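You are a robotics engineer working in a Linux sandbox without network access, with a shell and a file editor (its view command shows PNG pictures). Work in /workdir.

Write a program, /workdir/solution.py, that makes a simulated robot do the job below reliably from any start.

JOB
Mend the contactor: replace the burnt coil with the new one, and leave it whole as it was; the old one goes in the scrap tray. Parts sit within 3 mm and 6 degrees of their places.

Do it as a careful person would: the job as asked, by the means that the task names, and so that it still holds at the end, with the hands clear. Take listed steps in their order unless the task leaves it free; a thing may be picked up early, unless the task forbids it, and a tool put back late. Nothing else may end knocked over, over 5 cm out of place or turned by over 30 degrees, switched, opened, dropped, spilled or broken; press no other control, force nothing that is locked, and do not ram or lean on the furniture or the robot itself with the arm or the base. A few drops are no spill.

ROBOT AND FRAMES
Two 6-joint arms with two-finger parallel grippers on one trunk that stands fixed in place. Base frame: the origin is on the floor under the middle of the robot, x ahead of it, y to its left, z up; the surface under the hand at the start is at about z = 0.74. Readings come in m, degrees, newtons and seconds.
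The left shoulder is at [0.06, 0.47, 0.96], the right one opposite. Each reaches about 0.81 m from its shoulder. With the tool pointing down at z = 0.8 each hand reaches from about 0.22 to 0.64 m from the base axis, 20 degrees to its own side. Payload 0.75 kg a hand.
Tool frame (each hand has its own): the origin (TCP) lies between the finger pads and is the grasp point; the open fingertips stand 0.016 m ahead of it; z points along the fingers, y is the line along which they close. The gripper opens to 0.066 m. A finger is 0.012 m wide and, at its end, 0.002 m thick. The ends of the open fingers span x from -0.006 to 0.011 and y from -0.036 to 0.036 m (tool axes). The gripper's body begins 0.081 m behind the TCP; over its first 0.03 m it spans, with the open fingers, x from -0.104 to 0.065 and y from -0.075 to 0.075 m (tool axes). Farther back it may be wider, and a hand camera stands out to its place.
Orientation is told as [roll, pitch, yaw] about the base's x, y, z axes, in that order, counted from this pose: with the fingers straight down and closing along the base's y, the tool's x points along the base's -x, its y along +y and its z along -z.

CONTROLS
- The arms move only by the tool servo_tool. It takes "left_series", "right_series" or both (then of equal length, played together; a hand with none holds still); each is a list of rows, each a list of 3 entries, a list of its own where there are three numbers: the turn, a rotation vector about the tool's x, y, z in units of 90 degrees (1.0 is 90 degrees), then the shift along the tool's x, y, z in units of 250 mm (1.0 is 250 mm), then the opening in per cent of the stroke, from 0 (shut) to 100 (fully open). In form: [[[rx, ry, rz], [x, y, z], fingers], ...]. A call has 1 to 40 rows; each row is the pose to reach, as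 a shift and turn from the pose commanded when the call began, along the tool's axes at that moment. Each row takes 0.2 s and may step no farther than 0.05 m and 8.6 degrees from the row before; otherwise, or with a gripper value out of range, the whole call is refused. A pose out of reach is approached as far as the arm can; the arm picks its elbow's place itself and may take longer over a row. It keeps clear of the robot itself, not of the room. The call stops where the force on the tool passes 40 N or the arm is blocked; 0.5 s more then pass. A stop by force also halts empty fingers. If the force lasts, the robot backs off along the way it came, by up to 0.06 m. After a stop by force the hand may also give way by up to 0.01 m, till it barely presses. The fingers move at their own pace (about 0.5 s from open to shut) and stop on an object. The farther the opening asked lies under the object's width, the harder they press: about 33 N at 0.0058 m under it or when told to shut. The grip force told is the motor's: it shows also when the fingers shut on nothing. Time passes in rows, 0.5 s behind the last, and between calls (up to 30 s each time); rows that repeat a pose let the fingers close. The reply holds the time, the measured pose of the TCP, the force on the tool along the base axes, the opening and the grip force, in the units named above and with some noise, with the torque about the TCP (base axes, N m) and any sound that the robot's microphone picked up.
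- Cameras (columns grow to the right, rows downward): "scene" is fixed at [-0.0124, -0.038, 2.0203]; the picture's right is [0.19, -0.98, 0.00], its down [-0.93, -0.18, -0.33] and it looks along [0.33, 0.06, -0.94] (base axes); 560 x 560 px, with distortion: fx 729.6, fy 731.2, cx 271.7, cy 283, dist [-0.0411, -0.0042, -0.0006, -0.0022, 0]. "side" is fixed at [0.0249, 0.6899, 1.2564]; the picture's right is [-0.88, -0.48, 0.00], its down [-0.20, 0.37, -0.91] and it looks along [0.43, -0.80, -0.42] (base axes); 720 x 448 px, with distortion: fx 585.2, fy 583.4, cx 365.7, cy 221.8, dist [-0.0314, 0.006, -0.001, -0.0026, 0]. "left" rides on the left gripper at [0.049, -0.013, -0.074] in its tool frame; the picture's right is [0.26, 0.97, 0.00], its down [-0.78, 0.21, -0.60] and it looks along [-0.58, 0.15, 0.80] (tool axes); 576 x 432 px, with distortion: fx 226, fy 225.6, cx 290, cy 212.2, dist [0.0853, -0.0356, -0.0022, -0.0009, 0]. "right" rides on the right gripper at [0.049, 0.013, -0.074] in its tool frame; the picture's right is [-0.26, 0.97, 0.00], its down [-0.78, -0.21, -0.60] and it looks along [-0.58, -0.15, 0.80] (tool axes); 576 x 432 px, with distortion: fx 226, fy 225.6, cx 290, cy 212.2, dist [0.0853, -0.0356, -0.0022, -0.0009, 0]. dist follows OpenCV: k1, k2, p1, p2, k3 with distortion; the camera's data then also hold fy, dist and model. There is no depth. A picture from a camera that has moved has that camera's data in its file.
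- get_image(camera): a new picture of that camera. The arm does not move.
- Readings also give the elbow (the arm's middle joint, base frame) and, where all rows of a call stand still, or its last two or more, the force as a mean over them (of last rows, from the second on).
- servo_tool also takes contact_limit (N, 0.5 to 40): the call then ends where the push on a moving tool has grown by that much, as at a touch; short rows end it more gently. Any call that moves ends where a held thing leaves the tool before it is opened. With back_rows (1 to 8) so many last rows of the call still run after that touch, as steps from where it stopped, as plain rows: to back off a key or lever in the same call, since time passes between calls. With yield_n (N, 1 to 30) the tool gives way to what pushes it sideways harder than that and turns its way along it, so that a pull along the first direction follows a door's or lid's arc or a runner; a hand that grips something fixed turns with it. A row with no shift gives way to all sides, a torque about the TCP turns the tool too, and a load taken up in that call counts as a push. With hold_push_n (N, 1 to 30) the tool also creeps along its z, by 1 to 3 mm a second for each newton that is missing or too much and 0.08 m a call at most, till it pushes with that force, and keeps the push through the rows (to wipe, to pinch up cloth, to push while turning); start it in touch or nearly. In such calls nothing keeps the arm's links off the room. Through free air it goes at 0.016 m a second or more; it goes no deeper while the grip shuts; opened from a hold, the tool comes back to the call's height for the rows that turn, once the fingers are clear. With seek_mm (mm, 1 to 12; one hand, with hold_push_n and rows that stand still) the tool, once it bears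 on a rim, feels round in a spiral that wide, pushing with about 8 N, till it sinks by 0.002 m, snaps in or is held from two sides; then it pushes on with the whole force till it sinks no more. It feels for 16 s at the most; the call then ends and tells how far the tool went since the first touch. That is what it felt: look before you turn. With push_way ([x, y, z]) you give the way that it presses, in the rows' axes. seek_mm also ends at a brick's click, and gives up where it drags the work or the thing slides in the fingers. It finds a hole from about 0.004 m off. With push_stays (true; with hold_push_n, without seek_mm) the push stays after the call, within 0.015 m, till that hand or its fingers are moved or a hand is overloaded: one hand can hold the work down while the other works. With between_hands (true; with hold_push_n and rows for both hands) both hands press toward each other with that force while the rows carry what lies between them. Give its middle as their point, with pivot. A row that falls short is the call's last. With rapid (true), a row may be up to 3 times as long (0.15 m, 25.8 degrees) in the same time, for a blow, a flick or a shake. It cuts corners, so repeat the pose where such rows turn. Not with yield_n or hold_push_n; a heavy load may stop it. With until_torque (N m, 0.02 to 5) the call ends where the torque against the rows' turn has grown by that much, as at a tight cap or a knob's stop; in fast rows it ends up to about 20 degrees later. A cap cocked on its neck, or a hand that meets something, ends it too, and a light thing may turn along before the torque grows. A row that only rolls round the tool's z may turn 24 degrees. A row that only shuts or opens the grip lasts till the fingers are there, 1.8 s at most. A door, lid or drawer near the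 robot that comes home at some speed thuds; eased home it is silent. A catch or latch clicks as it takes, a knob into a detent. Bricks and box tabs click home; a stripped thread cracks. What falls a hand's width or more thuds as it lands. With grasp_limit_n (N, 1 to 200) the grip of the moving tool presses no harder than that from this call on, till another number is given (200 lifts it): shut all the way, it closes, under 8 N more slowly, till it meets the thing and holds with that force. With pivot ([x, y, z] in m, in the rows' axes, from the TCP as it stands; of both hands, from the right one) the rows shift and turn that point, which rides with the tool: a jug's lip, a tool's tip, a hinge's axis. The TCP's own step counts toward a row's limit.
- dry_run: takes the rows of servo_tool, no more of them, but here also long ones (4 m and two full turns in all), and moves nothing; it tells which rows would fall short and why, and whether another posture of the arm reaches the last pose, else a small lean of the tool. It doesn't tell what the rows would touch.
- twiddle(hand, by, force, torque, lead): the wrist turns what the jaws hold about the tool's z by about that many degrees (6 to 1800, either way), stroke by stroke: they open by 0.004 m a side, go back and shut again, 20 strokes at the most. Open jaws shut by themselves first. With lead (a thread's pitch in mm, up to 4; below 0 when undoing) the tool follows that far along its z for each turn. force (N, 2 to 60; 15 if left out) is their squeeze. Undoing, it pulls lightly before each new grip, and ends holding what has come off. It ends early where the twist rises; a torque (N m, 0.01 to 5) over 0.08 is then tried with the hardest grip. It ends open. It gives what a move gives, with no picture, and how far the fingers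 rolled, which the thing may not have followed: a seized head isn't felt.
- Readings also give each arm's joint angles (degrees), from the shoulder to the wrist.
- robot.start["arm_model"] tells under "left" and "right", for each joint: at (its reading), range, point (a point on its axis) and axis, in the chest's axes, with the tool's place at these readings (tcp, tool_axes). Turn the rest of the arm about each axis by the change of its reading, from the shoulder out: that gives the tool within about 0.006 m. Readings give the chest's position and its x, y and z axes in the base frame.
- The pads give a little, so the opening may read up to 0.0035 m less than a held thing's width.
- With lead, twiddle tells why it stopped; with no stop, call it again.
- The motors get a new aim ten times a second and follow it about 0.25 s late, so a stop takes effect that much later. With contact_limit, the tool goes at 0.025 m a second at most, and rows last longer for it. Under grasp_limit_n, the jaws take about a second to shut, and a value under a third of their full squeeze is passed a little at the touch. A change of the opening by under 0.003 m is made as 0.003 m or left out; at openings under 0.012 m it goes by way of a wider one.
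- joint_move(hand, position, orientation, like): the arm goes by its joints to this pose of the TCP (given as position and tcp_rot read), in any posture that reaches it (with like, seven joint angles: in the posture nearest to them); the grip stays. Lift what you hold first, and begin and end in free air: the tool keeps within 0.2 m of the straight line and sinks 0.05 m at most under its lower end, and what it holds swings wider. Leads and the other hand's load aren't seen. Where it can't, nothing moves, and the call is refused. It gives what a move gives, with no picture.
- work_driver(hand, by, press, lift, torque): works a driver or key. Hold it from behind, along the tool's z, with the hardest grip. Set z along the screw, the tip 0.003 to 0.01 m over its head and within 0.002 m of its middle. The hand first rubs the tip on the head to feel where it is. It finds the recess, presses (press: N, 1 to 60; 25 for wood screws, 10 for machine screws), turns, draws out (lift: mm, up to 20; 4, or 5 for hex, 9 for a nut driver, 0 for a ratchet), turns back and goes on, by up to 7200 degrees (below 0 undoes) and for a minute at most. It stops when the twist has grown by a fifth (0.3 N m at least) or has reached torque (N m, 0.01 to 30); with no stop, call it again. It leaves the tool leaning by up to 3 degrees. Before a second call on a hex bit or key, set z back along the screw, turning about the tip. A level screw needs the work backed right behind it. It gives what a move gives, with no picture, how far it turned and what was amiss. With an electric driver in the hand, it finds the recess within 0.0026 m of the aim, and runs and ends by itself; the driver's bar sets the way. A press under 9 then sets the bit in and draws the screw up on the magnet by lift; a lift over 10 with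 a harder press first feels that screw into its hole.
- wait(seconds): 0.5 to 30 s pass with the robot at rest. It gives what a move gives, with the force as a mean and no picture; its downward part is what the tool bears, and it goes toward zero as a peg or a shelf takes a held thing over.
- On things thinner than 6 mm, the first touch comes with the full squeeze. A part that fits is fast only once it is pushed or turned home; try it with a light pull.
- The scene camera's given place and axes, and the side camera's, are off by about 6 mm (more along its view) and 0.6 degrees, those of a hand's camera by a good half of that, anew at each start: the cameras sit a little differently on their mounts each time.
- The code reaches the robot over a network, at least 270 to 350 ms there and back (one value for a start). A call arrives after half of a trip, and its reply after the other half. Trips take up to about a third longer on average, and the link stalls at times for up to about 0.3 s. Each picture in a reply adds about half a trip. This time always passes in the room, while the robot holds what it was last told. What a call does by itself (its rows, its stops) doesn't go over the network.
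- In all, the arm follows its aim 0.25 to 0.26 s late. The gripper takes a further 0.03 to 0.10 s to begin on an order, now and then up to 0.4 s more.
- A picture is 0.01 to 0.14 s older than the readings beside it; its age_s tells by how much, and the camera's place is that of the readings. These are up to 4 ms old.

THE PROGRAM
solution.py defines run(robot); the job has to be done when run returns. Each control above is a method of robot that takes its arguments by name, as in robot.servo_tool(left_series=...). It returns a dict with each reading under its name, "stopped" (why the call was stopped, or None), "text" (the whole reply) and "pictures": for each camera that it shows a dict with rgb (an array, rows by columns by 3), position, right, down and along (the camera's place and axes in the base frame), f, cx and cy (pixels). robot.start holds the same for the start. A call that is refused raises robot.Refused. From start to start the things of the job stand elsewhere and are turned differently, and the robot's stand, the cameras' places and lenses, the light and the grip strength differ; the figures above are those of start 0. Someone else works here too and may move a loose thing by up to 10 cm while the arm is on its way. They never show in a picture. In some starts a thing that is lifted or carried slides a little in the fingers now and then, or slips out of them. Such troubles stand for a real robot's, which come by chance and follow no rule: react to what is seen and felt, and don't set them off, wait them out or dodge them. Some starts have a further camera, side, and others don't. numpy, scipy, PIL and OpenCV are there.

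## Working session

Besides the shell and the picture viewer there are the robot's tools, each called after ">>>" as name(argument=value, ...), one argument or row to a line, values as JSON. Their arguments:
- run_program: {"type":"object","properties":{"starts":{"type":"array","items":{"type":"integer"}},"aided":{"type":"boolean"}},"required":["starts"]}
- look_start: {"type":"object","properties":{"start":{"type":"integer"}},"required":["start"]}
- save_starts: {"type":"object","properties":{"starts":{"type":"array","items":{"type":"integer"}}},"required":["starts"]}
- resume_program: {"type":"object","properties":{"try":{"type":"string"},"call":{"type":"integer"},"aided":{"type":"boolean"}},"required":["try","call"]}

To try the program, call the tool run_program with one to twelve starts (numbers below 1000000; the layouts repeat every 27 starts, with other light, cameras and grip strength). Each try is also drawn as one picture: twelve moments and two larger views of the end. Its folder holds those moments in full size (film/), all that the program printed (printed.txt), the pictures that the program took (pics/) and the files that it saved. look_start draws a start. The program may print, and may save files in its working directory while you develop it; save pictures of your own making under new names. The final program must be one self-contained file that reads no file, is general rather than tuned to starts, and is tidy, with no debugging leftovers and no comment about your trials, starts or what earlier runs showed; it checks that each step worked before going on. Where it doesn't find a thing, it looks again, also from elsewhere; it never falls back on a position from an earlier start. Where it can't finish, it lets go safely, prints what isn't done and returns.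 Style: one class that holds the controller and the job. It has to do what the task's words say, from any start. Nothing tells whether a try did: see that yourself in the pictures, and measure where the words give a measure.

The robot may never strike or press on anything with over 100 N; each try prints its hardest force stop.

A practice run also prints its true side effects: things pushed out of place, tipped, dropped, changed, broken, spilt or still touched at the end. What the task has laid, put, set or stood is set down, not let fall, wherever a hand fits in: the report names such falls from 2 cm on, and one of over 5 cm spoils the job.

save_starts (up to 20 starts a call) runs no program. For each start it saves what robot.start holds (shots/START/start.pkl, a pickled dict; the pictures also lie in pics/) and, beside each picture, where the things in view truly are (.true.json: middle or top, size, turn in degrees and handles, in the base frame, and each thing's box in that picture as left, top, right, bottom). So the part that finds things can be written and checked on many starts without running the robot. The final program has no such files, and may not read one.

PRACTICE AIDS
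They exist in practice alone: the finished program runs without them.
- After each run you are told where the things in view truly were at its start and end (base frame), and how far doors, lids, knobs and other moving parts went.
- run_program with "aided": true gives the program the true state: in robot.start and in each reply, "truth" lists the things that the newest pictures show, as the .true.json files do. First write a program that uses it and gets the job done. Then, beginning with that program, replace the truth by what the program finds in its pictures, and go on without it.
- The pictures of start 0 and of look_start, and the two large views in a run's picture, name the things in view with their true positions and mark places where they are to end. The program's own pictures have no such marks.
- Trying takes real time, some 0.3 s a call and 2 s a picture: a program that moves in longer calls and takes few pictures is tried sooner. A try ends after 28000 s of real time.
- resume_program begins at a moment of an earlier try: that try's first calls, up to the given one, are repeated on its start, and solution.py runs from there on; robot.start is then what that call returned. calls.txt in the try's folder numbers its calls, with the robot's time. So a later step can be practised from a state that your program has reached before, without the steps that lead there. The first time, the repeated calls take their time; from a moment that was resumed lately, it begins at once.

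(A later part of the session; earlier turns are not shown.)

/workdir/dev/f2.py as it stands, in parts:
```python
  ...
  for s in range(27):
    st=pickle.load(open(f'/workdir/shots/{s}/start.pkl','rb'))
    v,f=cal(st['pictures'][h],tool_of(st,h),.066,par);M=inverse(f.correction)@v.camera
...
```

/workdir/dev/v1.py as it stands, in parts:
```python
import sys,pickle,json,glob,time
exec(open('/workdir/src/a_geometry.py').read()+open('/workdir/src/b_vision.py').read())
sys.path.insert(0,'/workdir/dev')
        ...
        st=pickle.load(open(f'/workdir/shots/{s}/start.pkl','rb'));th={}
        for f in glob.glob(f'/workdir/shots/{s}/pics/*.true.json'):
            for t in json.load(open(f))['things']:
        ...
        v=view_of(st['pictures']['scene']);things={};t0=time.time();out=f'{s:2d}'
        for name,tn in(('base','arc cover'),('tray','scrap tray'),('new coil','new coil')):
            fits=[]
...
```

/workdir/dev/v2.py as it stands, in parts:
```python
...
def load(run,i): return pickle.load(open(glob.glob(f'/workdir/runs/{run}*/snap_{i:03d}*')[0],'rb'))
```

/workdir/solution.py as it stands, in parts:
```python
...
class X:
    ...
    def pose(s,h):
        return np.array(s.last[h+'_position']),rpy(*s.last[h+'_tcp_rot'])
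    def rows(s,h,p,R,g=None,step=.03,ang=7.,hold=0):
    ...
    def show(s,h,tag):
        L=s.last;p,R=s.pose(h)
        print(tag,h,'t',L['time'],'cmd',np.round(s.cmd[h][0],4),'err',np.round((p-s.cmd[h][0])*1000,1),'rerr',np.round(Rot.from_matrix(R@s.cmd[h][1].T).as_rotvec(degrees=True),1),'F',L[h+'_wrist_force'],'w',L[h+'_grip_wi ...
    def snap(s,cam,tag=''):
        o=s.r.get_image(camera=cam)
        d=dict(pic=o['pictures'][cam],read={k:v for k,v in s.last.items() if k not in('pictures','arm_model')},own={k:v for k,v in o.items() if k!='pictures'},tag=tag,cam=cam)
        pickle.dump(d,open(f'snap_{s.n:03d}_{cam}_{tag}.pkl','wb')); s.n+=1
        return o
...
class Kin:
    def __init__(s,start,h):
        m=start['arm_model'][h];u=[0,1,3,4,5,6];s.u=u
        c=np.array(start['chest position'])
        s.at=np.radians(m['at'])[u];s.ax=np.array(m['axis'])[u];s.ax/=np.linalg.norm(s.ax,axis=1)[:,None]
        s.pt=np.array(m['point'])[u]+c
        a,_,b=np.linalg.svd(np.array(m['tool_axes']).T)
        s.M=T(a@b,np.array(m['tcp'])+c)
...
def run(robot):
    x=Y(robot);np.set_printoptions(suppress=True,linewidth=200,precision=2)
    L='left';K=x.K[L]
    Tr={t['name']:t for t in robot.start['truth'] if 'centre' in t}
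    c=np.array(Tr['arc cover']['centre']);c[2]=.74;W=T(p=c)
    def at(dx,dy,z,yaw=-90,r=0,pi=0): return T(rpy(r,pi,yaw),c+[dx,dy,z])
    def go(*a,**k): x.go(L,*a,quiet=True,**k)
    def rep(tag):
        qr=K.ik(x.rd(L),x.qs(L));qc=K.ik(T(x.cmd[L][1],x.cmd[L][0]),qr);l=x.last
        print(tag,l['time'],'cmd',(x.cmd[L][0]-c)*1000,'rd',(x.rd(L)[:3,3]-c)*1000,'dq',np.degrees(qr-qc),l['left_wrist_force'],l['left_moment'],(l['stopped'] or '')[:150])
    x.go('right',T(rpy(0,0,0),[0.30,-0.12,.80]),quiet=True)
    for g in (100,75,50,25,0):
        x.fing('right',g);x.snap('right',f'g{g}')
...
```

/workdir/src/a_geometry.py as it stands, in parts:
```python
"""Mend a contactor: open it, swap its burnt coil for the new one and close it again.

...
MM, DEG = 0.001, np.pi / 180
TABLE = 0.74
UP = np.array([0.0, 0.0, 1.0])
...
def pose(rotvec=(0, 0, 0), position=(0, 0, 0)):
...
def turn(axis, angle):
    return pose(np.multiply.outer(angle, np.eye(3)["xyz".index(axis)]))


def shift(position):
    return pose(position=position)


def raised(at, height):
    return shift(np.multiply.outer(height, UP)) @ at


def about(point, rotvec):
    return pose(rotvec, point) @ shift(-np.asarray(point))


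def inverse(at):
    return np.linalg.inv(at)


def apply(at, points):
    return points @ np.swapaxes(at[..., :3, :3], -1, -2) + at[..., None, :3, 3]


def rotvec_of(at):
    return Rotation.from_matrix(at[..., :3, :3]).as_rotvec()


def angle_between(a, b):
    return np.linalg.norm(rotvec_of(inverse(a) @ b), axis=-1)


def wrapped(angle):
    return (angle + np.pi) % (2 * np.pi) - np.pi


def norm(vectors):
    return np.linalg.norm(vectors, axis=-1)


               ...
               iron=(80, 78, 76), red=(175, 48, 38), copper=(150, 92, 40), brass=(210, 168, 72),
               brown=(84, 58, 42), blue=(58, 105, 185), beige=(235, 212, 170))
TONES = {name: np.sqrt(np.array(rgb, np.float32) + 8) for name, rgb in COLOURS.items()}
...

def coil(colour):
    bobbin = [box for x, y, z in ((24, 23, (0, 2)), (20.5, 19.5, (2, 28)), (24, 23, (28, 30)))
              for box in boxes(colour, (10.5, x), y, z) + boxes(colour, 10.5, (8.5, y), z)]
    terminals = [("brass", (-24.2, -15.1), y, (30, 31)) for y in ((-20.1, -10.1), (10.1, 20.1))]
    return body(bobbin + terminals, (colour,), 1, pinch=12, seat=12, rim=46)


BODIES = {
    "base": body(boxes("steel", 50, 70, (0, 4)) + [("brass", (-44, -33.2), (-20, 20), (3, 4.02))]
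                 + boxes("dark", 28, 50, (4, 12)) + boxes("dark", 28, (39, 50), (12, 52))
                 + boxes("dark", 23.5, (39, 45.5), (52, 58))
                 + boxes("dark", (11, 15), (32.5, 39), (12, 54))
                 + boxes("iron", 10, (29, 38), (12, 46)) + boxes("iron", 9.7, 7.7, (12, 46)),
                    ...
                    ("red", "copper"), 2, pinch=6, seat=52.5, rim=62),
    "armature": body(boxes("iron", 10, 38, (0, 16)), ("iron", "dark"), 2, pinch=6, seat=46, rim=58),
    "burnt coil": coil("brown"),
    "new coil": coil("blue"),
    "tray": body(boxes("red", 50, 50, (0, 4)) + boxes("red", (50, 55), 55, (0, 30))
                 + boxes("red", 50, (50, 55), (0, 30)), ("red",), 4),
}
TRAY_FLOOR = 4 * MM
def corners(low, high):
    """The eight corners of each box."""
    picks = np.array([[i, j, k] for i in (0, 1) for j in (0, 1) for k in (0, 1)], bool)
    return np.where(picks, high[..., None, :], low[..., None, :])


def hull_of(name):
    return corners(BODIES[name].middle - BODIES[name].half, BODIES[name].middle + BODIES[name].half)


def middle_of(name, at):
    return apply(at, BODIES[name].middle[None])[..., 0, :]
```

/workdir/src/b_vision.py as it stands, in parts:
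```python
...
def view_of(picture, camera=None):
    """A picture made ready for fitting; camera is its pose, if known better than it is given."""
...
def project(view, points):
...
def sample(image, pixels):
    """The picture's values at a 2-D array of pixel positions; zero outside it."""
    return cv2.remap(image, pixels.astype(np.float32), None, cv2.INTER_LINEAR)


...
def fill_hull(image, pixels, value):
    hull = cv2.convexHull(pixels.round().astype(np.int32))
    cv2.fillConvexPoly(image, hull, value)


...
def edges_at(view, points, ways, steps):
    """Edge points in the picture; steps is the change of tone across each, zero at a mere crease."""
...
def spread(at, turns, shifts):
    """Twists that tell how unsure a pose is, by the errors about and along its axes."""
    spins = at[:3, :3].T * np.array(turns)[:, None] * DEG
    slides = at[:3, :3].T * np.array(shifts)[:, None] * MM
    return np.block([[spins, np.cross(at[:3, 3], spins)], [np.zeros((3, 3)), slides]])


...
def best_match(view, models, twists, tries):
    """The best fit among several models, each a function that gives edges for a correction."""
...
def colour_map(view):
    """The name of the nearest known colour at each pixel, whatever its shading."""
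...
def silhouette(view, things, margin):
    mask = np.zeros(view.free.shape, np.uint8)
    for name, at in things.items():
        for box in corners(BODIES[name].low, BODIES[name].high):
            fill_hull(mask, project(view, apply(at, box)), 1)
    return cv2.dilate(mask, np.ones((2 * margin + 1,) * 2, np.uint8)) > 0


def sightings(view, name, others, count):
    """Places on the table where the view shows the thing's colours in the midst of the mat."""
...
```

```bash
cd /workdir; python3 - <<'E'
s=open('src/a_geometry.py').read()
s=s.replace("""brown=(84, 58, 42), blue=(58, 105, 185), beige=(235, 212, 170))""","""brown=(84, 58, 42), blue=(58, 105, 185), beige=(235, 212, 170),
               pink=(250, 135, 120), azure=(135, 165, 235))""")
s=s.replace('''def coil(colour):''','''def coil(*colours):
    colour = colours[0]''').replace("(colour,), 1, pinch","colours, 1, pinch").replace('coil("blue")','coil("blue", "azure")').replace('''("red",), 4)''','''("red", "pink"), 4)''')
open('src/a_geometry.py','w').write(s)
E
cat > src/c_hand.py <<'E'
# ---------------------------------------------------------------- the hand (tool axes) and the arm

STROKE = 66 * MM
FINGERTIP = np.array([2.5, 0, 18]) * MM
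# Lines of the outline of the finger at +y, as its camera sees it, counted from its gripping face.
FINGER_LINES = np.array([[(14.7, 18.6, -19.4), (6.9, 3.0, 18.3)], [(7.3, 0.2, 18.3), (-2.3, 0.1, 18.3)],
                         [(-2.3, 0.1, 18.3), (-25.4, 6.4, -49.4)]]) * MM
FINGER_BLADE = np.array([(7.3, 0, 18.3), (7, 3, 18.3), (-2.3, 0, 18.3), (-28, 7, -58), (21, 31, -50),
                         (18, 5, -40), (-26, 8, -72), (16, 8, -68), (16, 35, -62)]) * MM
FINGER_KNUCKLE = np.array([(x, y, z) for x, z in ((14, -24), (24, -41), (28.5, -49), (27, -56), (10, -60))
                           for y in (4, 36)]) * MM


def both_fingers(points, opening):
    points = points + [0, opening / 2, 0]
    return points * [1, -1, 1], points


def finger_edges(view, opening, correction):
    counts = (24, 8, 36)
    line = np.vstack([np.linspace(a, b, n + 2)[1:-1] for (a, b), n in zip(FINGER_LINES, counts)])
    ways = np.repeat(FINGER_LINES[:, 1] - FINGER_LINES[:, 0], counts, 0)
    ways = np.vstack([ways * [-1, 1, -1], ways]) / np.tile(norm(ways), 2)[:, None]
    return edges_at(view, apply(correction, np.vstack(both_fingers(line, opening))),
                    ways @ correction[:3, :3].T, np.tile(TONES["mat"] - TONES["dark"], (len(ways), 1)))


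def hand_points(opening):
    """Points on the fingers, the gripper's body and the camera, to be kept off other things."""
    finger = [(x, y, 18 - back) for back in (0, 6, 12, 20, 30, 42, 56, 72)
              for x in (-4 - 0.34 * back, 2.5, 9 + 0.2 * back + 8 * (back > 50))
              for y in (0, 3 + 0.4 * back)]
    palm = [(x, y, -81) for x in (-104, -70, -35, 0, 35, 65) for y in (-75, -38, 0, 38, 75)]
    camera = [(x, y, z) for x, z in ((42, -62), (66, -72)) for y in (-28, 0, 28)]
    return np.vstack(both_fingers(np.array(finger) * MM, opening) + (np.array(palm + camera) * MM,))


def joints_for(arm, tool):
    """Azimuth, shoulder pitch, elbow bend, forearm roll, wrist pitch and tool roll for a pose."""
    upper, fore, hand = arm.lengths
    wrist = tool[..., :3, 3] - hand * tool[..., :3, 2] - arm.shoulder
    azimuth = np.arctan2(wrist[..., 1], wrist[..., 0])
    bend = np.arccos(np.clip((norm(wrist) ** 2 - upper ** 2 - fore ** 2) / (2 * upper * fore), -1, 1))
    pitch = (-np.arctan2(wrist[..., 2], norm(wrist[..., :2]))
             - np.arctan2(fore * np.sin(bend), upper + fore * np.cos(bend)))
    rest = turn("y", -pitch - bend) @ turn("z", -azimuth) @ tool @ turn("y", -np.pi / 2)
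    return np.stack([azimuth, pitch, bend, np.arctan2(rest[..., 1, 0], -rest[..., 2, 0]),
                     np.arccos(np.clip(rest[..., 0, 0], -1, 1)),
                     np.arctan2(rest[..., 0, 1], rest[..., 0, 2])], -1)


def tool_for(arm, joints):
    upper, fore, hand = (shift([length, 0, 0]) for length in arm.lengths)
    q = np.moveaxis(joints, -1, 0)
    return (shift(arm.shoulder) @ turn("z", q[0]) @ turn("y", q[1]) @ upper @ turn("y", q[2]) @ fore
            @ turn("x", q[3]) @ turn("y", q[4]) @ hand @ turn("x", q[5]) @ turn("y", np.pi / 2))


def line_between(start, end, stride):
    """Poses in a straight line after start, up to end."""
    twist, way = rotvec_of(end @ inverse(start)), end[:3, 3] - start[:3, 3]
    count = int(max(norm(way) / stride, norm(twist) / (4 * DEG))) + 1
    part = np.arange(1, count + 1)[:, None] / count
    return shift(part * way) @ about(start[:3, 3], part * twist) @ start


# ---------------------------------------------------------------- the table, as a map of heights

CELL = 2 * MM
MAP_ORIGIN, MAP_SHAPE = np.array([0.0, -0.7]), (700, 500)
MAP_POINTS = np.dstack([*np.meshgrid(*(MAP_ORIGIN[i] + CELL * np.arange(MAP_SHAPE[1 - i]) for i in (0, 1))),
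                        np.full(MAP_SHAPE, TABLE)])


def look_up(grid, points):
    cells = ((points[..., :2] - MAP_ORIGIN) / CELL).round().astype(int)
    return grid[np.clip(cells[..., 1], 0, MAP_SHAPE[0] - 1), np.clip(cells[..., 0], 0, MAP_SHAPE[1] - 1)]


def widened(grid, margin):
    size = 2 * round(margin / CELL) + 1
    return cv2.dilate(grid, cv2.getStructuringElement(cv2.MORPH_ELLIPSE, (size, size)))


def distance_from(mask):
    return cv2.distanceTransform((~mask).astype(np.uint8), cv2.DIST_L2, 5) * CELL


def heights_of(name, at):
    grid = np.full(MAP_SHAPE, TABLE, np.float32)
    for box in sorted(apply(at, corners(BODIES[name].low, BODIES[name].high)), key=lambda b: b[:, 2].max()):
        fill_hull(grid, (box[:, :2] - MAP_ORIGIN) / CELL, float(box[:, 2].max()))
    return grid


def clearance(ground, tools, points):
    """How high above the ground the lowest of the points stays, for each pose of the tool."""
    placed = apply(tools, points)
    return (placed[..., 2] - look_up(ground, placed)).min(-1)


def grasps_of(name):
    """Tool poses in a part's frame: closing along any axis that fits, from all round that axis."""
    shape, grasps = BODIES[name], []
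    for closing in (turn("z", np.pi / 2), np.eye(4), turn("x", np.pi / 2)):
        if 2 * shape.half @ np.abs(closing[:3, 1]) < STROKE - 8 * MM:
            tools = closing @ np.concatenate([turn("x", side) @ turn("y", np.arange(0, 360, 5) * DEG)
                                              for side in (0, np.pi)])
            pinch = np.tile(shape.pinch * UP, (len(tools), 1))
            if abs(closing[2, 1]) > 0.5:
                pinch[:] = shape.middle
            if name == "cover":  # held near one end, so that the camera sees past it
                pinch[:, 1] = 22 * MM * np.sign(tools[:, 1, 0])
            grasps.append(shift(pinch) @ tools @ shift(-FINGERTIP))
    return np.concatenate(grasps)


def width_in(name, grasp):
    return 2 * BODIES[name].half @ np.abs(grasp[:3, 1]).round()


def misfit(name, at, goal):
    """Distance and angle between two poses of a part, like turns left aside."""
    likes = goal @ turn("z", np.arange(BODIES[name].symmetry) * 2 * np.pi / BODIES[name].symmetry)
    return norm(middle_of(name, at) - middle_of(name, goal)), angle_between(at, likes).min()


E
cat > src/d_job.py <<'E'
# ---------------------------------------------------------------- the job

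STEPS = (("cover", "aside"), ("carrier", "aside"), ("armature", "aside"), ("burnt coil", "tray"),
         ("new coil", "seat"), ("armature", "seat"), ("carrier", "seat"), ("cover", "seat"))
# How far the command must lead each joint to keep it turning down (first row) or up (second row).
FRICTION = np.array([[-0.16, -1.8, -0.25, -0.2, -0.55, -0.3], [0.16, 0.5, 0.8, 0.2, 0.1, 0.3]]) * DEG
SMALLEST_TURN = np.array([0.02, 0.03, 0.07, 0.08, 0.08, 0.15]) * DEG
GOOD_FIT = 0.5


class Mender:
    """Drives both arms through the job. A step that goes wrong raises RuntimeError and is redone."""

    def __init__(self, robot):
        self.robot, self.reading = robot, robot.start
        self.arms = [self.new_arm(side) for side in ("left", "right")]
        self.things = {}
        self.mat = np.zeros(MAP_SHAPE, bool)
        self.backdrop = np.full(MAP_SHAPE, TABLE + 0.1, np.float32)

    def new_arm(self, side):
        start = self.robot.start
        model = start["arm_model"][side]
        chain = np.array([model["point"][1], model["point"][3], model["point"][5], model["tcp"]])
        return SimpleNamespace(
            side=side, lengths=norm(np.diff(chain, axis=0)),
            shoulder=start["chest position"] + chain[0] @ np.array(start["chest axes"]),
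            lead=np.zeros(6), friction=FRICTION.copy(), way=np.zeros(6), parked=False,
            skew=np.eye(4), offset=np.zeros(3), fixed_at=None, mount=None, mount_score=-1.0,
            opening=STROKE, holds=None, grip=None)

    # ------------------------------------------------------------ moving

    def read_pose(self, arm):
        turned = Rotation.from_euler("xyz", self.reading[arm.side + "_tcp_rot"], degrees=True)
        return pose(turned.as_rotvec(), self.reading[arm.side + "_position"]) @ turn("y", np.pi)

    def width(self, arm):
        return self.reading[arm.side + "_grip_width"]

    def tool(self, arm):
        """The tool's true pose: the reading, corrected by what the camera last saw."""
        read = self.read_pose(arm)
        true = arm.skew @ read
        true[:3, 3] = read[:3, 3] + arm.offset
        return true

    def set_tool(self, arm, true):
        read = self.read_pose(arm)
        arm.skew, arm.offset = pose(rotvec_of(true @ inverse(read))), true[:3, 3] - read[:3, 3]
        arm.fixed_at = joints_for(arm, read)

    def joints(self, arm, tools):
        """The joint angles at which the tool truly has these poses."""
        read = inverse(arm.skew) @ tools
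        read[..., :3, 3] = tools[..., :3, 3] - arm.offset
        return joints_for(arm, read)

    def command(self, arm, angles):
        """Send the motors through these joint angles, in rows that servo_tool accepts."""
        path = [joints_for(arm, self.read_pose(arm)) + arm.lead]
        for aim in angles:
            a, b = tool_for(arm, np.array([path[-1], aim]))
            rows = int(max(norm(b[:3, 3] - a[:3, 3]) / 0.04, angle_between(a, b) / (7 * DEG))) + 1
            path += list(np.linspace(path[-1], aim, rows + 1)[1:])
        tools = tool_for(arm, np.array(path))
        for first in range(0, len(path) - 1, 40):
            steps = inverse(tools[first]) @ tools[first + 1:first + 41]
            rows = [[(rotvec_of(step) / (np.pi / 2)).tolist(), (step[:3, 3] / 0.25).tolist(),
                     float(100 * arm.opening / STROKE)] for step in steps]
            self.reading = self.robot.servo_tool(**{arm.side + "_series": rows})
            arm.parked = False
            if self.reading["stopped"]:
                arm.lead, arm.way = np.zeros(6), np.zeros(6)
                arm.friction += FRICTION.mean(0) - arm.friction.mean(0)
                self.check_hold(arm)
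                raise RuntimeError(self.reading["stopped"])
        arm.lead = wrapped(path[-1] - joints_for(arm, self.read_pose(arm)))
        self.check_hold(arm)

    def check_hold(self, arm):
        if arm.holds and self.width(arm) < width_in(arm.holds, inverse(arm.grip)) - 8 * MM:
            name, arm.holds = arm.holds, None
            raise RuntimeError(f"the {name} left the fingers")

    def follow(self, arm, tools, free=True):
        """Move through true poses, leading each joint by its friction, which free moves measure."""
        start = joints_for(arm, self.read_pose(arm))
        there, aim, way, since = start.copy(), start + arm.lead, np.zeros(6), start.copy()
        aims = []
        for angles in self.joints(arm, tools):
            turning = np.sign(angles - there) * (np.abs(angles - there) > SMALLEST_TURN)
            since = np.where((turning != 0) & (turning != way), there, since)
            way = np.where(turning != 0, turning, way)
            there = np.where(turning != 0, angles, there)
            aim = np.where(turning != 0, angles + np.where(turning > 0, *arm.friction[::-1]), aim)
            aims.append(aim)
        self.command(arm, aims)
        if free:
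            reached = joints_for(arm, self.read_pose(arm))
            for j in np.flatnonzero(way):
                side = int(way[j] > 0)
                surplus = arm.lead[j] - arm.friction[side, j]
                stuck = (reached[j] - since[j]) * way[j] < SMALLEST_TURN[j]
                drifted = not stuck and (way[j] * arm.way[j] >= 0 or abs(there[j] - since[j]) > 3 * DEG)
                arm.friction[slice(None) if drifted else side, j] += surplus * (1.0 if stuck else 0.7)
                way[j] = arm.way[j] if stuck else way[j]
            middle, slack = arm.friction.mean(0), np.diff(arm.friction, axis=0)[0]
            slack = np.clip(slack, *np.outer([0.3, 2.2], FRICTION[1] - FRICTION[0]))
            arm.friction = middle + np.outer([-0.5, 0.5], slack)
        arm.way = np.where(way != 0, way, arm.way)

    def glide(self, arm, goal, stride=10 * MM, free=True):
        self.follow(arm, line_between(self.tool(arm), goal, stride), free)

    def settle(self, arm, goal, tolerance, tries=5):
        """Glide to the goal and creep up on it until the tool is within tolerance sideways."""
        for attempt in range(tries):
            tool = self.tool(arm)
            miss = tool[:3, 3] - goal[:3, 3]
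            level = abs(miss[2]) < 1.2 * MM + tolerance
            if level and norm(miss[:2]) < tolerance and angle_between(tool, goal) < tolerance / 0.06:
                return
            self.glide(arm, raised(goal, min(miss[2], 0)) if level and attempt else goal)

    def descend(self, arm, goal, stride):
        """Go straight down to the goal in short steps; True if something bears the tool up."""
        height = self.tool(arm)[2, 3] - goal[2, 3]
        levels = np.linspace(height, 0, int(max(height, 0) / stride) + 2)
        for last, level in zip(levels, levels[1:]):
            before = self.tool(arm)[2, 3]
            self.glide(arm, raised(goal, level), 4 * MM, free=False)
            after = self.tool(arm)[2, 3]
            if after - goal[2, 3] - level > 2.2 * MM and before - after < 0.6 * (last - level):
                return True
        return False

    def relax(self, arm):
        """Stop pressing: aim each joint where it stands."""
        self.command(arm, [joints_for(arm, self.read_pose(arm)) + arm.friction.mean(0)])
        arm.way = np.zeros(6)

    def set_fingers(self, arm, opening):
        arm.opening = min(opening, STROKE)
        self.command(arm, [joints_for(arm, self.read_pose(arm)) + arm.lead] * 2)

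    def ground(self, without=None, wide=False):
        """Heights of everything on the table, with a margin that is narrow round the contactor."""
        ground = self.backdrop
        for name, at in self.things.items():
            if name != without:
                margin = 14 if wide else 2 if name == "base" or self.is_seated(name) else 6
                ground = np.maximum(ground, widened(heights_of(name, at), margin * MM))
        return ground

    def travel(self, arm, goal):
        """Go up, across and down to the goal, or as low over it as is safe."""
        points = hand_points(self.width(arm))
        margin = 18 * MM if arm.fixed_at is not None else 35 * MM
        if arm.holds:
            points, margin = np.vstack([points, apply(arm.grip, BODIES[arm.holds].points[::3])]), 14 * MM
        start = self.tool(arm)
        ends = self.joints(arm, np.array([start, goal]))
        count = int(max(norm(goal[:3, 3] - start[:3, 3]) / 0.025, np.abs(ends[1] - ends[0]).max() / (6 * DEG)))
        part = np.linspace(0, 1, count + 2)[:, None]
        read = tool_for(arm, ends[0] + part * (ends[1] - ends[0]))
        tools = arm.skew @ read
        tools[:, :3, 3] = read[:, :3, 3] + arm.offset
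        lift = margin - clearance(self.ground(wide=True), tools, points)
        end = raised(goal, max(lift[-1], 0))
        tools = raised(tools, np.maximum((tools[:, 2, 3] + lift).max() - tools[:, 2, 3], 0))
        self.follow(arm, np.concatenate([line_between(start, tools[0], 12 * MM), tools[1:],
                                         line_between(tools[-1], end, 15 * MM)]))

    def park(self, arm):
        if not arm.parked:
            self.travel(arm, shift([*arm.shoulder[:2] + [0.27, 0], TABLE + 0.24]) @ turn("y", np.pi))
            arm.parked = True

    # ------------------------------------------------------------ looking

    def picture(self, camera):
        return self.robot.get_image(camera=camera)["pictures"][camera]

    def calibrate(self, arm, picture):
        """Find where the camera sits on the hand from the outline of the open fingers."""
        view = view_of(picture)
        view.camera = inverse(self.read_pose(arm)) @ view.camera
        found = best_match(view, [lambda change: finger_edges(view, self.width(arm), change)],
                           spread(view.camera, (0.3, 0.3, 0.3), (2, 2, 4.5)), 24)
        if found.score > arm.mount_score:
            arm.mount, arm.mount_score = inverse(found.correction) @ view.camera, found.score

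    def hand_view(self, arm):
        picture = self.picture(arm.side)
        if arm.mount_score < 0.95 and self.width(arm) > 60 * MM:
            self.calibrate(arm, picture)
        tool = self.tool(arm)
        view = view_of(picture, tool @ arm.mount)
        for shape in (FINGER_BLADE, FINGER_KNUCKLE):
            for finger in both_fingers(shape, self.width(arm)):
                fill_hull(view.free, project(view, apply(tool, finger)), 0)
        view.free = cv2.erode(view.free, np.ones((7, 7), np.uint8))
        return view

    def doubt(self, arm):
        """How unsure the tool's pose is; that grows with the way gone since the camera fixed it."""
        tilt, place = 3.0, 11.0
        if arm.fixed_at is not None:
            gone = np.abs(joints_for(arm, self.read_pose(arm)) - arm.fixed_at).sum() / DEG
            tilt, place = min(0.5 + 0.025 * gone, 2.5), min(1.2 + 0.07 * gone, 7.0)
        return spread(shift(self.tool(arm)[:3, 3]), [tilt] * 3, [place, place, min(place, 6)])

    def others(self, *names):
        """The poses of all things but these, with what the hands hold."""
        held = {arm.holds: self.tool(arm) @ arm.grip for arm in self.arms if arm.holds}
        return {name: at for name, at in {**self.things, **held}.items() if name not in names}

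    def refix(self, arm, view, correction):
        self.set_tool(arm, correction @ self.tool(arm))
        view.camera = correction @ view.camera

    def see_base(self, arm, view):
        """Fix the tool's pose by the contactor, which stands still."""
        whole = {name: at for name, at in self.things.items() if name == "base" or self.is_seated(name)}
        twists = self.doubt(arm)
        for scale, tries in ((1, 24), (2, 60)):
            found = fit(view, [whole], self.others(*whole), twists * scale, tries)
            if found and found.score > GOOD_FIT:
                self.refix(arm, view, inverse(found.correction))
                return
        raise RuntimeError("the contactor is not where it was expected")

    def see_loose(self, arm, view, name):
        """Look for a thing that lies on the table near its known place, and level the tool by it."""
        at = self.things[name]
        twists = np.vstack([self.doubt(arm), spread(shift(middle_of(name, at)), (0.2, 0.2, 4), (4, 4, 0.2))])
        found = fit(view, [{name: at}], self.others(name), twists, 30)
        if not found or found.score < GOOD_FIT:
            del self.things[name]
            raise RuntimeError(f"the {name} is not where it was expected")
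        seen, tool = found.poses[name], self.tool(arm)
        up = at[:3, :3].T @ UP
        correction = about(tool[:3, 3], np.cross(seen[:3, :3] @ up, UP))
        gap = middle_of(name, at) - middle_of(name, correction @ seen)
        correction = shift(gap if arm.fixed_at is None and norm(gap) < 35 * MM else gap * UP) @ correction
        self.refix(arm, view, correction)
        self.things[name] = correction @ seen

    def see_grip(self, arm, view):
        """Measure how the held part sits between the fingers."""
        name, tool = arm.holds, self.tool(arm)
        for scale, tries in ((1, 12), (3, 60)):
            twists = spread(tool @ shift([0, 0, 10 * MM]), (0.6, 2.5 * scale, 0.6), (2 * scale, 0.6, 2 * scale))
            found = fit(view, [{name: tool @ arm.grip}], self.others(name), twists, tries)
            if found and found.score > GOOD_FIT:
                arm.grip = inverse(tool) @ found.poses[name]
                return
        raise RuntimeError(f"the {name} can't be made out in the hand")

    def see_seated(self, arm, view, name):
        """Measure where a part lies in or on the contactor."""
        at = self.things[name]
        found = fit(view, [{name: at}], self.others(name), spread(at, (1.5, 1.5, 1), (1, 1, 1.5)), 12)
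        if not found or found.score < GOOD_FIT - 0.1:
            del self.things[name]
            raise RuntimeError(f"the {name} can't be made out in the contactor")
        self.things[name] = found.poses[name]

    def search(self, view, name, doubt):
        """Look all over a view for a thing; it is noted and True is returned if it is there."""
        shape, others, fits = BODIES[name], self.others(name), []
        yaws = turn("z", np.arange(0, 360 / shape.symmetry, 15) * DEG)
        for place in sightings(view, name, others, 3):
            guesses = [{name: shift(place) @ yaw} for yaw in yaws]
            if name == "base":
                guesses = [dict(guess, cover=raised(guess[name], BODIES["cover"].seat)) for guess in guesses]
            twists = np.vstack([doubt, spread(shift(place), (0.1, 0.1, 5), (9, 9, 0.5))])
            fits.append(fit(view, guesses, others, twists, 1))
        found = max(filter(None, fits), key=lambda found: found.evidence, default=None)
        if not found or found.score < GOOD_FIT - 0.1:
            return False
        at = found.poses[name]
        self.things[name] = shift([at[0, 3], at[1, 3], TABLE]) @ turn("z", np.arctan2(at[1, 0], at[0, 0]))
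        return True

    def scene_view(self):
        for arm in self.arms:
            self.park(arm)
        return view_of(self.picture("scene"))

    def find(self, name):
        if not self.search(self.scene_view(), name, np.zeros((0, 6))):
            raise RuntimeError(f"the {name} was not found")

    def survey(self):
        """Find the things, the free mat, and what rises behind it."""
        for arm in self.arms:
            self.calibrate(arm, self.robot.start["pictures"][arm.side])
        view = self.scene_view()
        for name in ("base", "tray", "new coil"):
            if not self.search(view, name, np.zeros((0, 6))):
                self.find(name)
            if name == "base":
                self.things.update({part: self.seat_of(part) for part, _ in STEPS[:4]})
        on_mat = (colour_map(view) == "mat") | silhouette(view, self.things, 4)
        mat = sample(on_mat.astype(np.uint8), project(view, MAP_POINTS))
        mat = cv2.morphologyEx(mat, cv2.MORPH_CLOSE, np.ones((7, 7), np.uint8))
        regions = cv2.connectedComponents(mat)[1]
        self.mat = regions == look_up(regions, self.things["base"][:3, 3])
        behind = MAP_POINTS[..., 0] > self.things["base"][0, 3]
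        rise = 2 * distance_from(self.mat)
        self.backdrop = (TABLE + np.minimum(rise, np.where(behind, 0.15, 0.015))).astype(np.float32)

    # ------------------------------------------------------------ planning

    def seat_of(self, name):
        return raised(self.things["base"], BODIES[name].seat)

    def is_seated(self, name):
        distance, angle = misfit(name, self.things[name], self.seat_of(name))
        return name != "base" and distance < 2.4 * MM and angle < 4 * DEG

    def is_at(self, name, where):
        if where == "seat":
            return self.is_seated(name)
        holder = self.things["tray" if where == "tray" else "base"]
        spot = np.abs(apply(inverse(holder), apply(self.things[name], hull_of(name))))
        if where == "tray":
            return spot[:, :2].max() < 53 * MM and spot[:, 2].min() < TRAY_FLOOR + 4 * MM
        return (spot.mean(0)[:2] > BODIES["base"].half[:2]).any()

    def free_spots(self, name, yaws):
        """Poses for a part on the free mat, and a cost for those with little room round them."""
        room = distance_from(~self.mat | (self.ground(name) > TABLE + MM))
        places = MAP_POINTS[::10, ::10][room[::10, ::10] > 40 * MM]
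        spots = (shift(places)[:, None] @ yaws).reshape(-1, 4, 4)
        gap = look_up(room, apply(spots, BODIES[name].points[::12])).min(1)
        near = norm(spots[:, :2, 3] - self.things["base"][:2, 3])
        cost = (np.maximum(55 * MM - gap, 0) / (20 * MM)) ** 2 + 3 * near
        return spots[gap > 18 * MM], cost[gap > 18 * MM]

    def goals(self, name, where):
        """Poses in which a part may end up, with their costs."""
        if where == "aside":
            return self.free_spots(name, pose(rotvec_of(self.things["base"]))[None])
        if where == "tray":
            yaws = turn("z", np.arange(0, 360, 15) * DEG)
            return raised(self.things["tray"], TRAY_FLOOR) @ yaws, np.zeros(len(yaws))
        likes = self.seat_of(name) @ turn("z", np.arange(BODIES[name].symmetry) * np.pi)
        return likes[[np.argmin(angle_between(self.things[name], likes))]], np.zeros(1)

    def efforts(self, arm, name, places, grasps):
        """The cost of each grasp (columns) on the part at each place (rows); infinite if it fails."""
        tools = places[:, None] @ grasps
        span = norm(tools[..., :3, 3] - arm.offset - arm.lengths[2] * tools[..., :3, 2] - arm.shoulder)
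        lean = np.arccos(np.clip(-tools[..., 2, 2], -1, 1))
        able = (span < 0.57) & (span > 0.27) & (lean < 56 * DEG) & (np.abs(tools[..., 2, 1]) < 0.4)
        cost, tools = np.full(able.shape, np.inf), tools[able]
        if able.any():
            angles, points = self.joints(arm, tools) / DEG, hand_points(STROKE)
            limited = (angles[:, 1] > -13) | (angles[:, 4] > 116) | (angles[:, 4] < 20) | (np.abs(angles[:, 5]) > 160)
            blocked = clearance(self.ground(name), tools, points) < 0.5 * MM
            tight = clearance(self.ground(name, wide=True), tools, points) < 0
            cost[able] = np.where(limited | blocked, np.inf, (lean[able] / (25 * DEG)) ** 2 + tight
                                  + (np.maximum(span[able] - 0.515, 0) / 0.025) ** 2 + (angles[:, 5] / 180) ** 2)
        return cost

    def plan(self, name, where):
        """The arm, grasp and goal of the next move, and whether that goal is only a stop on the way."""
        start, (goals, goal_costs) = self.things[name][None], self.goals(name, where)
        grasps = grasps_of(name)
        grasps = grasps[np.minimum((start @ grasps)[:, 2, 2], grasps[:, 2, 2]) < -0.5]
        picks = [self.efforts(arm, name, start, grasps) for arm in self.arms]
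        drops = [self.efforts(arm, name, goals, grasps) + goal_costs[:, None] for arm in self.arms]
        costs, ends, final = np.add(picks, drops), goals, True
        if not costs.size or costs.min() > 7:
            spots, spot_costs = self.free_spots(name, turn("z", np.arange(0, 360, 20) * DEG))
            keep = np.argsort(spot_costs + 20 * np.abs(spots[:, 1, 3]))[:1200]
            stops = np.array([self.efforts(arm, name, spots[keep], grasps) for arm in self.arms])
            onward = (stops + np.min(drops, 1, initial=np.inf)[:, None]).min((0, 2)) + spot_costs[keep] + 3
            detours = picks + stops + onward[:, None]
            if detours.min(initial=np.inf) < costs.min(initial=np.inf):
                costs, ends, final = detours, spots[keep], False
        if not np.isfinite(costs).any():
            raise RuntimeError(f"there is no way to move the {name}")
        side, end, grasp = np.unravel_index(costs.argmin(), costs.shape)
        return self.arms[side], grasps[grasp], ends[end], final

    # ------------------------------------------------------------ handling

    def see(self, arm, name):
        view = self.hand_view(arm)
        if self.is_seated(name):
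            self.see_base(arm, view)
        else:
            self.see_loose(arm, view, name)

    def pick(self, arm, name, grasp):
        planned = self.things[name]
        self.travel(arm, raised(planned @ grasp @ shift([0, 0, -30 * MM]), 30 * MM))
        self.see(arm, name)
        distance, angle = misfit(name, self.things[name], planned)
        if distance > 20 * MM or angle > 12 * DEG:
            raise RuntimeError(f"the {name} has moved")
        for _ in range(3):
            at = self.things[name]
            top = apply(at, hull_of(name))[:, 2].max()
            depth = top - apply(at @ grasp, hand_points(STROKE))[:, 2].min()
            self.settle(arm, raised(at @ grasp, depth + 7 * MM), 1.5 * MM)
            self.see(arm, name)
            if norm((self.things[name] @ grasp - self.tool(arm))[:2, 3]) < 4 * MM:
                break
        goal = self.things[name] @ grasp
        if self.descend(arm, raised(goal, 3 * MM), 8 * MM):
            raise RuntimeError(f"the fingers met something beside the {name}")
        self.settle(arm, goal, 0.7 * MM)
        self.set_fingers(arm, 0)
        if abs(self.width(arm) - width_in(name, grasp) + MM) > 3.5 * MM:
            raise RuntimeError(f"the fingers missed the {name}")
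        arm.holds, arm.grip = name, inverse(self.tool(arm)) @ self.things.pop(name)

    def release(self, arm):
        """Let go of a part that rests on something, and rise to where the camera sees it."""
        self.relax(arm)
        name, arm.holds = arm.holds, None
        self.things[name] = self.tool(arm) @ arm.grip
        self.set_fingers(arm, self.width(arm) + 11 * MM)
        self.glide(arm, raised(self.tool(arm), 38 * MM))
        self.set_fingers(arm, STROKE)

    def set_down(self, arm, goal, in_tray):
        name = arm.holds
        self.travel(arm, goal @ inverse(arm.grip))
        view = self.hand_view(arm)
        self.see_grip(arm, view)
        if in_tray:
            before = self.things["tray"]
            self.see_loose(arm, view, "tray")
            goal = self.things["tray"] @ inverse(before) @ goal
        tool = goal @ inverse(arm.grip)
        self.settle(arm, raised(tool, 8 * MM), 2 * MM)
        if not self.descend(arm, raised(tool, -20 * MM), 3.5 * MM):
            raise RuntimeError(f"nothing bears the {name}")
        self.release(arm)
        self.things[name] = goal
        self.see_loose(arm, self.hand_view(arm), name)

    def line_up(self, arm, seat):
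        """Bring the held part just over its guides, looking and correcting until it is true."""
        name, shape = arm.holds, BODIES[arm.holds]
        foot, rim = hull_of(name)[::2], self.things["base"][2, 3] + shape.rim
        for _ in range(9):
            view = self.hand_view(arm)
            self.see_grip(arm, view)
            self.see_base(arm, view)
            at = self.tool(arm) @ arm.grip
            miss = apply(inverse(seat) @ at, foot) - foot
            gap = apply(at, foot)[:, 2].min() - rim
            if np.abs(miss[:, :2]).max() < 0.55 * MM and np.ptp(miss[:, 2]) < 1.5 * MM and gap < 6 * MM:
                return
            height = np.clip(gap / 2, 3 * MM, 8 * MM) + rim - seat[2, 3]
            self.settle(arm, raised(seat, height) @ inverse(arm.grip), (0.3 if gap < 10 * MM else 1) * MM)

    def insert(self, arm, seat):
        name, shape = arm.holds, BODIES[arm.holds]
        self.travel(arm, seat @ inverse(arm.grip))
        for _ in range(6):
            self.line_up(arm, seat)
            tool = seat @ inverse(arm.grip)
            self.descend(arm, raised(tool, -4 * MM), 4.5 * MM)
            if self.tool(arm)[2, 3] - tool[2, 3] < 2.5 * MM:
                self.release(arm)
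                view = self.hand_view(arm)
                self.see_base(arm, view)
                self.see_seated(arm, view, name)
                return
            self.relax(arm)
            self.glide(arm, raised(tool, shape.rim - shape.seat + 12 * MM), 6 * MM)
        raise RuntimeError(f"the {name} does not go in")

    def recover(self):
        """Get the hands empty and clear after a step that went wrong."""
        for arm in self.arms:
            if arm.holds:
                name = arm.holds
                self.things[name] = self.tool(arm) @ arm.grip
                spots, costs = self.goals(name, "aside")
                costs = costs + self.efforts(arm, name, spots, inverse(arm.grip)[None])[:, 0]
                del self.things[name]
                self.set_down(arm, spots[costs.argmin()], False)
            elif not arm.parked:
                self.set_fingers(arm, STROKE)
                self.glide(arm, raised(self.tool(arm), 30 * MM))

    def bring(self, name, where):
        """Move a part to its seat, to the tray or aside; True once it is seen to be there."""
        for _ in range(8):
            try:
                for thing in (name, "tray")[:1 + (where == "tray")]:
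                    if thing not in self.things:
                        self.find(thing)
                if self.is_at(name, where):
                    return True
                arm, grasp, goal, final = self.plan(name, where)
                self.park(self.arms[arm is self.arms[0]])
                self.pick(arm, name, grasp)
                if final and where == "seat":
                    self.insert(arm, goal)
                else:
                    self.set_down(arm, goal, final and where == "tray")
            except RuntimeError as trouble:
                print(f"Moving the {name}: {trouble}.")
                self.recover()
        return False

    def mend(self):
        self.survey()
        for index, (name, where) in enumerate(STEPS):
            if not self.bring(name, where):
                print("Not done:", ", ".join(f"{name} to {where}" for name, where in STEPS[index:]))
                break
        for arm in self.arms:
            self.park(arm)


def run(robot):
    Mender(robot).mend()
E
cat > dev/hook.py <<'E'


# ================================================================= development hooks
import pickle, time, traceback, sys
np.set_printoptions(suppress=True, precision=2, linewidth=200)
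VERBOSE = 1
_fit = fit
_state = dict(n=0, robot=None)
def _t(): return _state['m'].reading['time']
def fit(view, guesses, fixed, twists, tries):
    f = _fit(view, guesses, fixed, twists, tries)
    _state['fits'].append(dict(pic=_state['n'] - 1, camera=view.camera.copy(), guesses=guesses, fixed=fixed, twists=twists, tries=tries, free=np.packbits(view.free), found=f and dict(poses=f.poses, score=f.score)))
    if f:
        n = list(f.poses)[0]; g = guesses[f.index][n]
        print(f'   fit p{_state["n"]-1} {list(f.poses)} s={f.score:.2f} n={f.size:.0f} u={f.surprise:.1f} d={(middle_of(n, f.poses[n]) - middle_of(n, g)) * 1000} r={rotvec_of(f.correction) / DEG}')
    else: print('   fit none', list(guesses[0]))
    return f
class Proxy:
    def __init__(s, robot): s.r = robot; s.start = robot.start; s.Refused = robot.Refused; s.log = []
    def __getattr__(s, name):
        def call(**kw):
            o = getattr(s.r, name)(**kw)
            if name == 'get_image':
                _state['n'] += 1
                q = dict(o); q['pictures'] = {k: dict(p, rgb=cv2.imencode('.png', p['rgb'])[1]) for k, p in o['pictures'].items()}
                s.log.append((name, kw, q))
                if 'truth' in o: s.truth = o['truth']
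            else: s.log.append((name, kw, o))
            return o
        return call
class Dev(Mender):
    def follow(s, arm, tools, free=True):
        q0 = joints_for(arm, s.read_pose(arm)); f0 = arm.friction.copy(); l0 = arm.lead.copy(); w0 = arm.way.copy()
        try: Mender.follow(s, arm, tools, free)
        finally:
            q1 = joints_for(arm, s.read_pose(arm)); qg = s.joints(arm, tools[-1]); e = (s.tool(arm) - tools[-1])[:3, 3] * 1000
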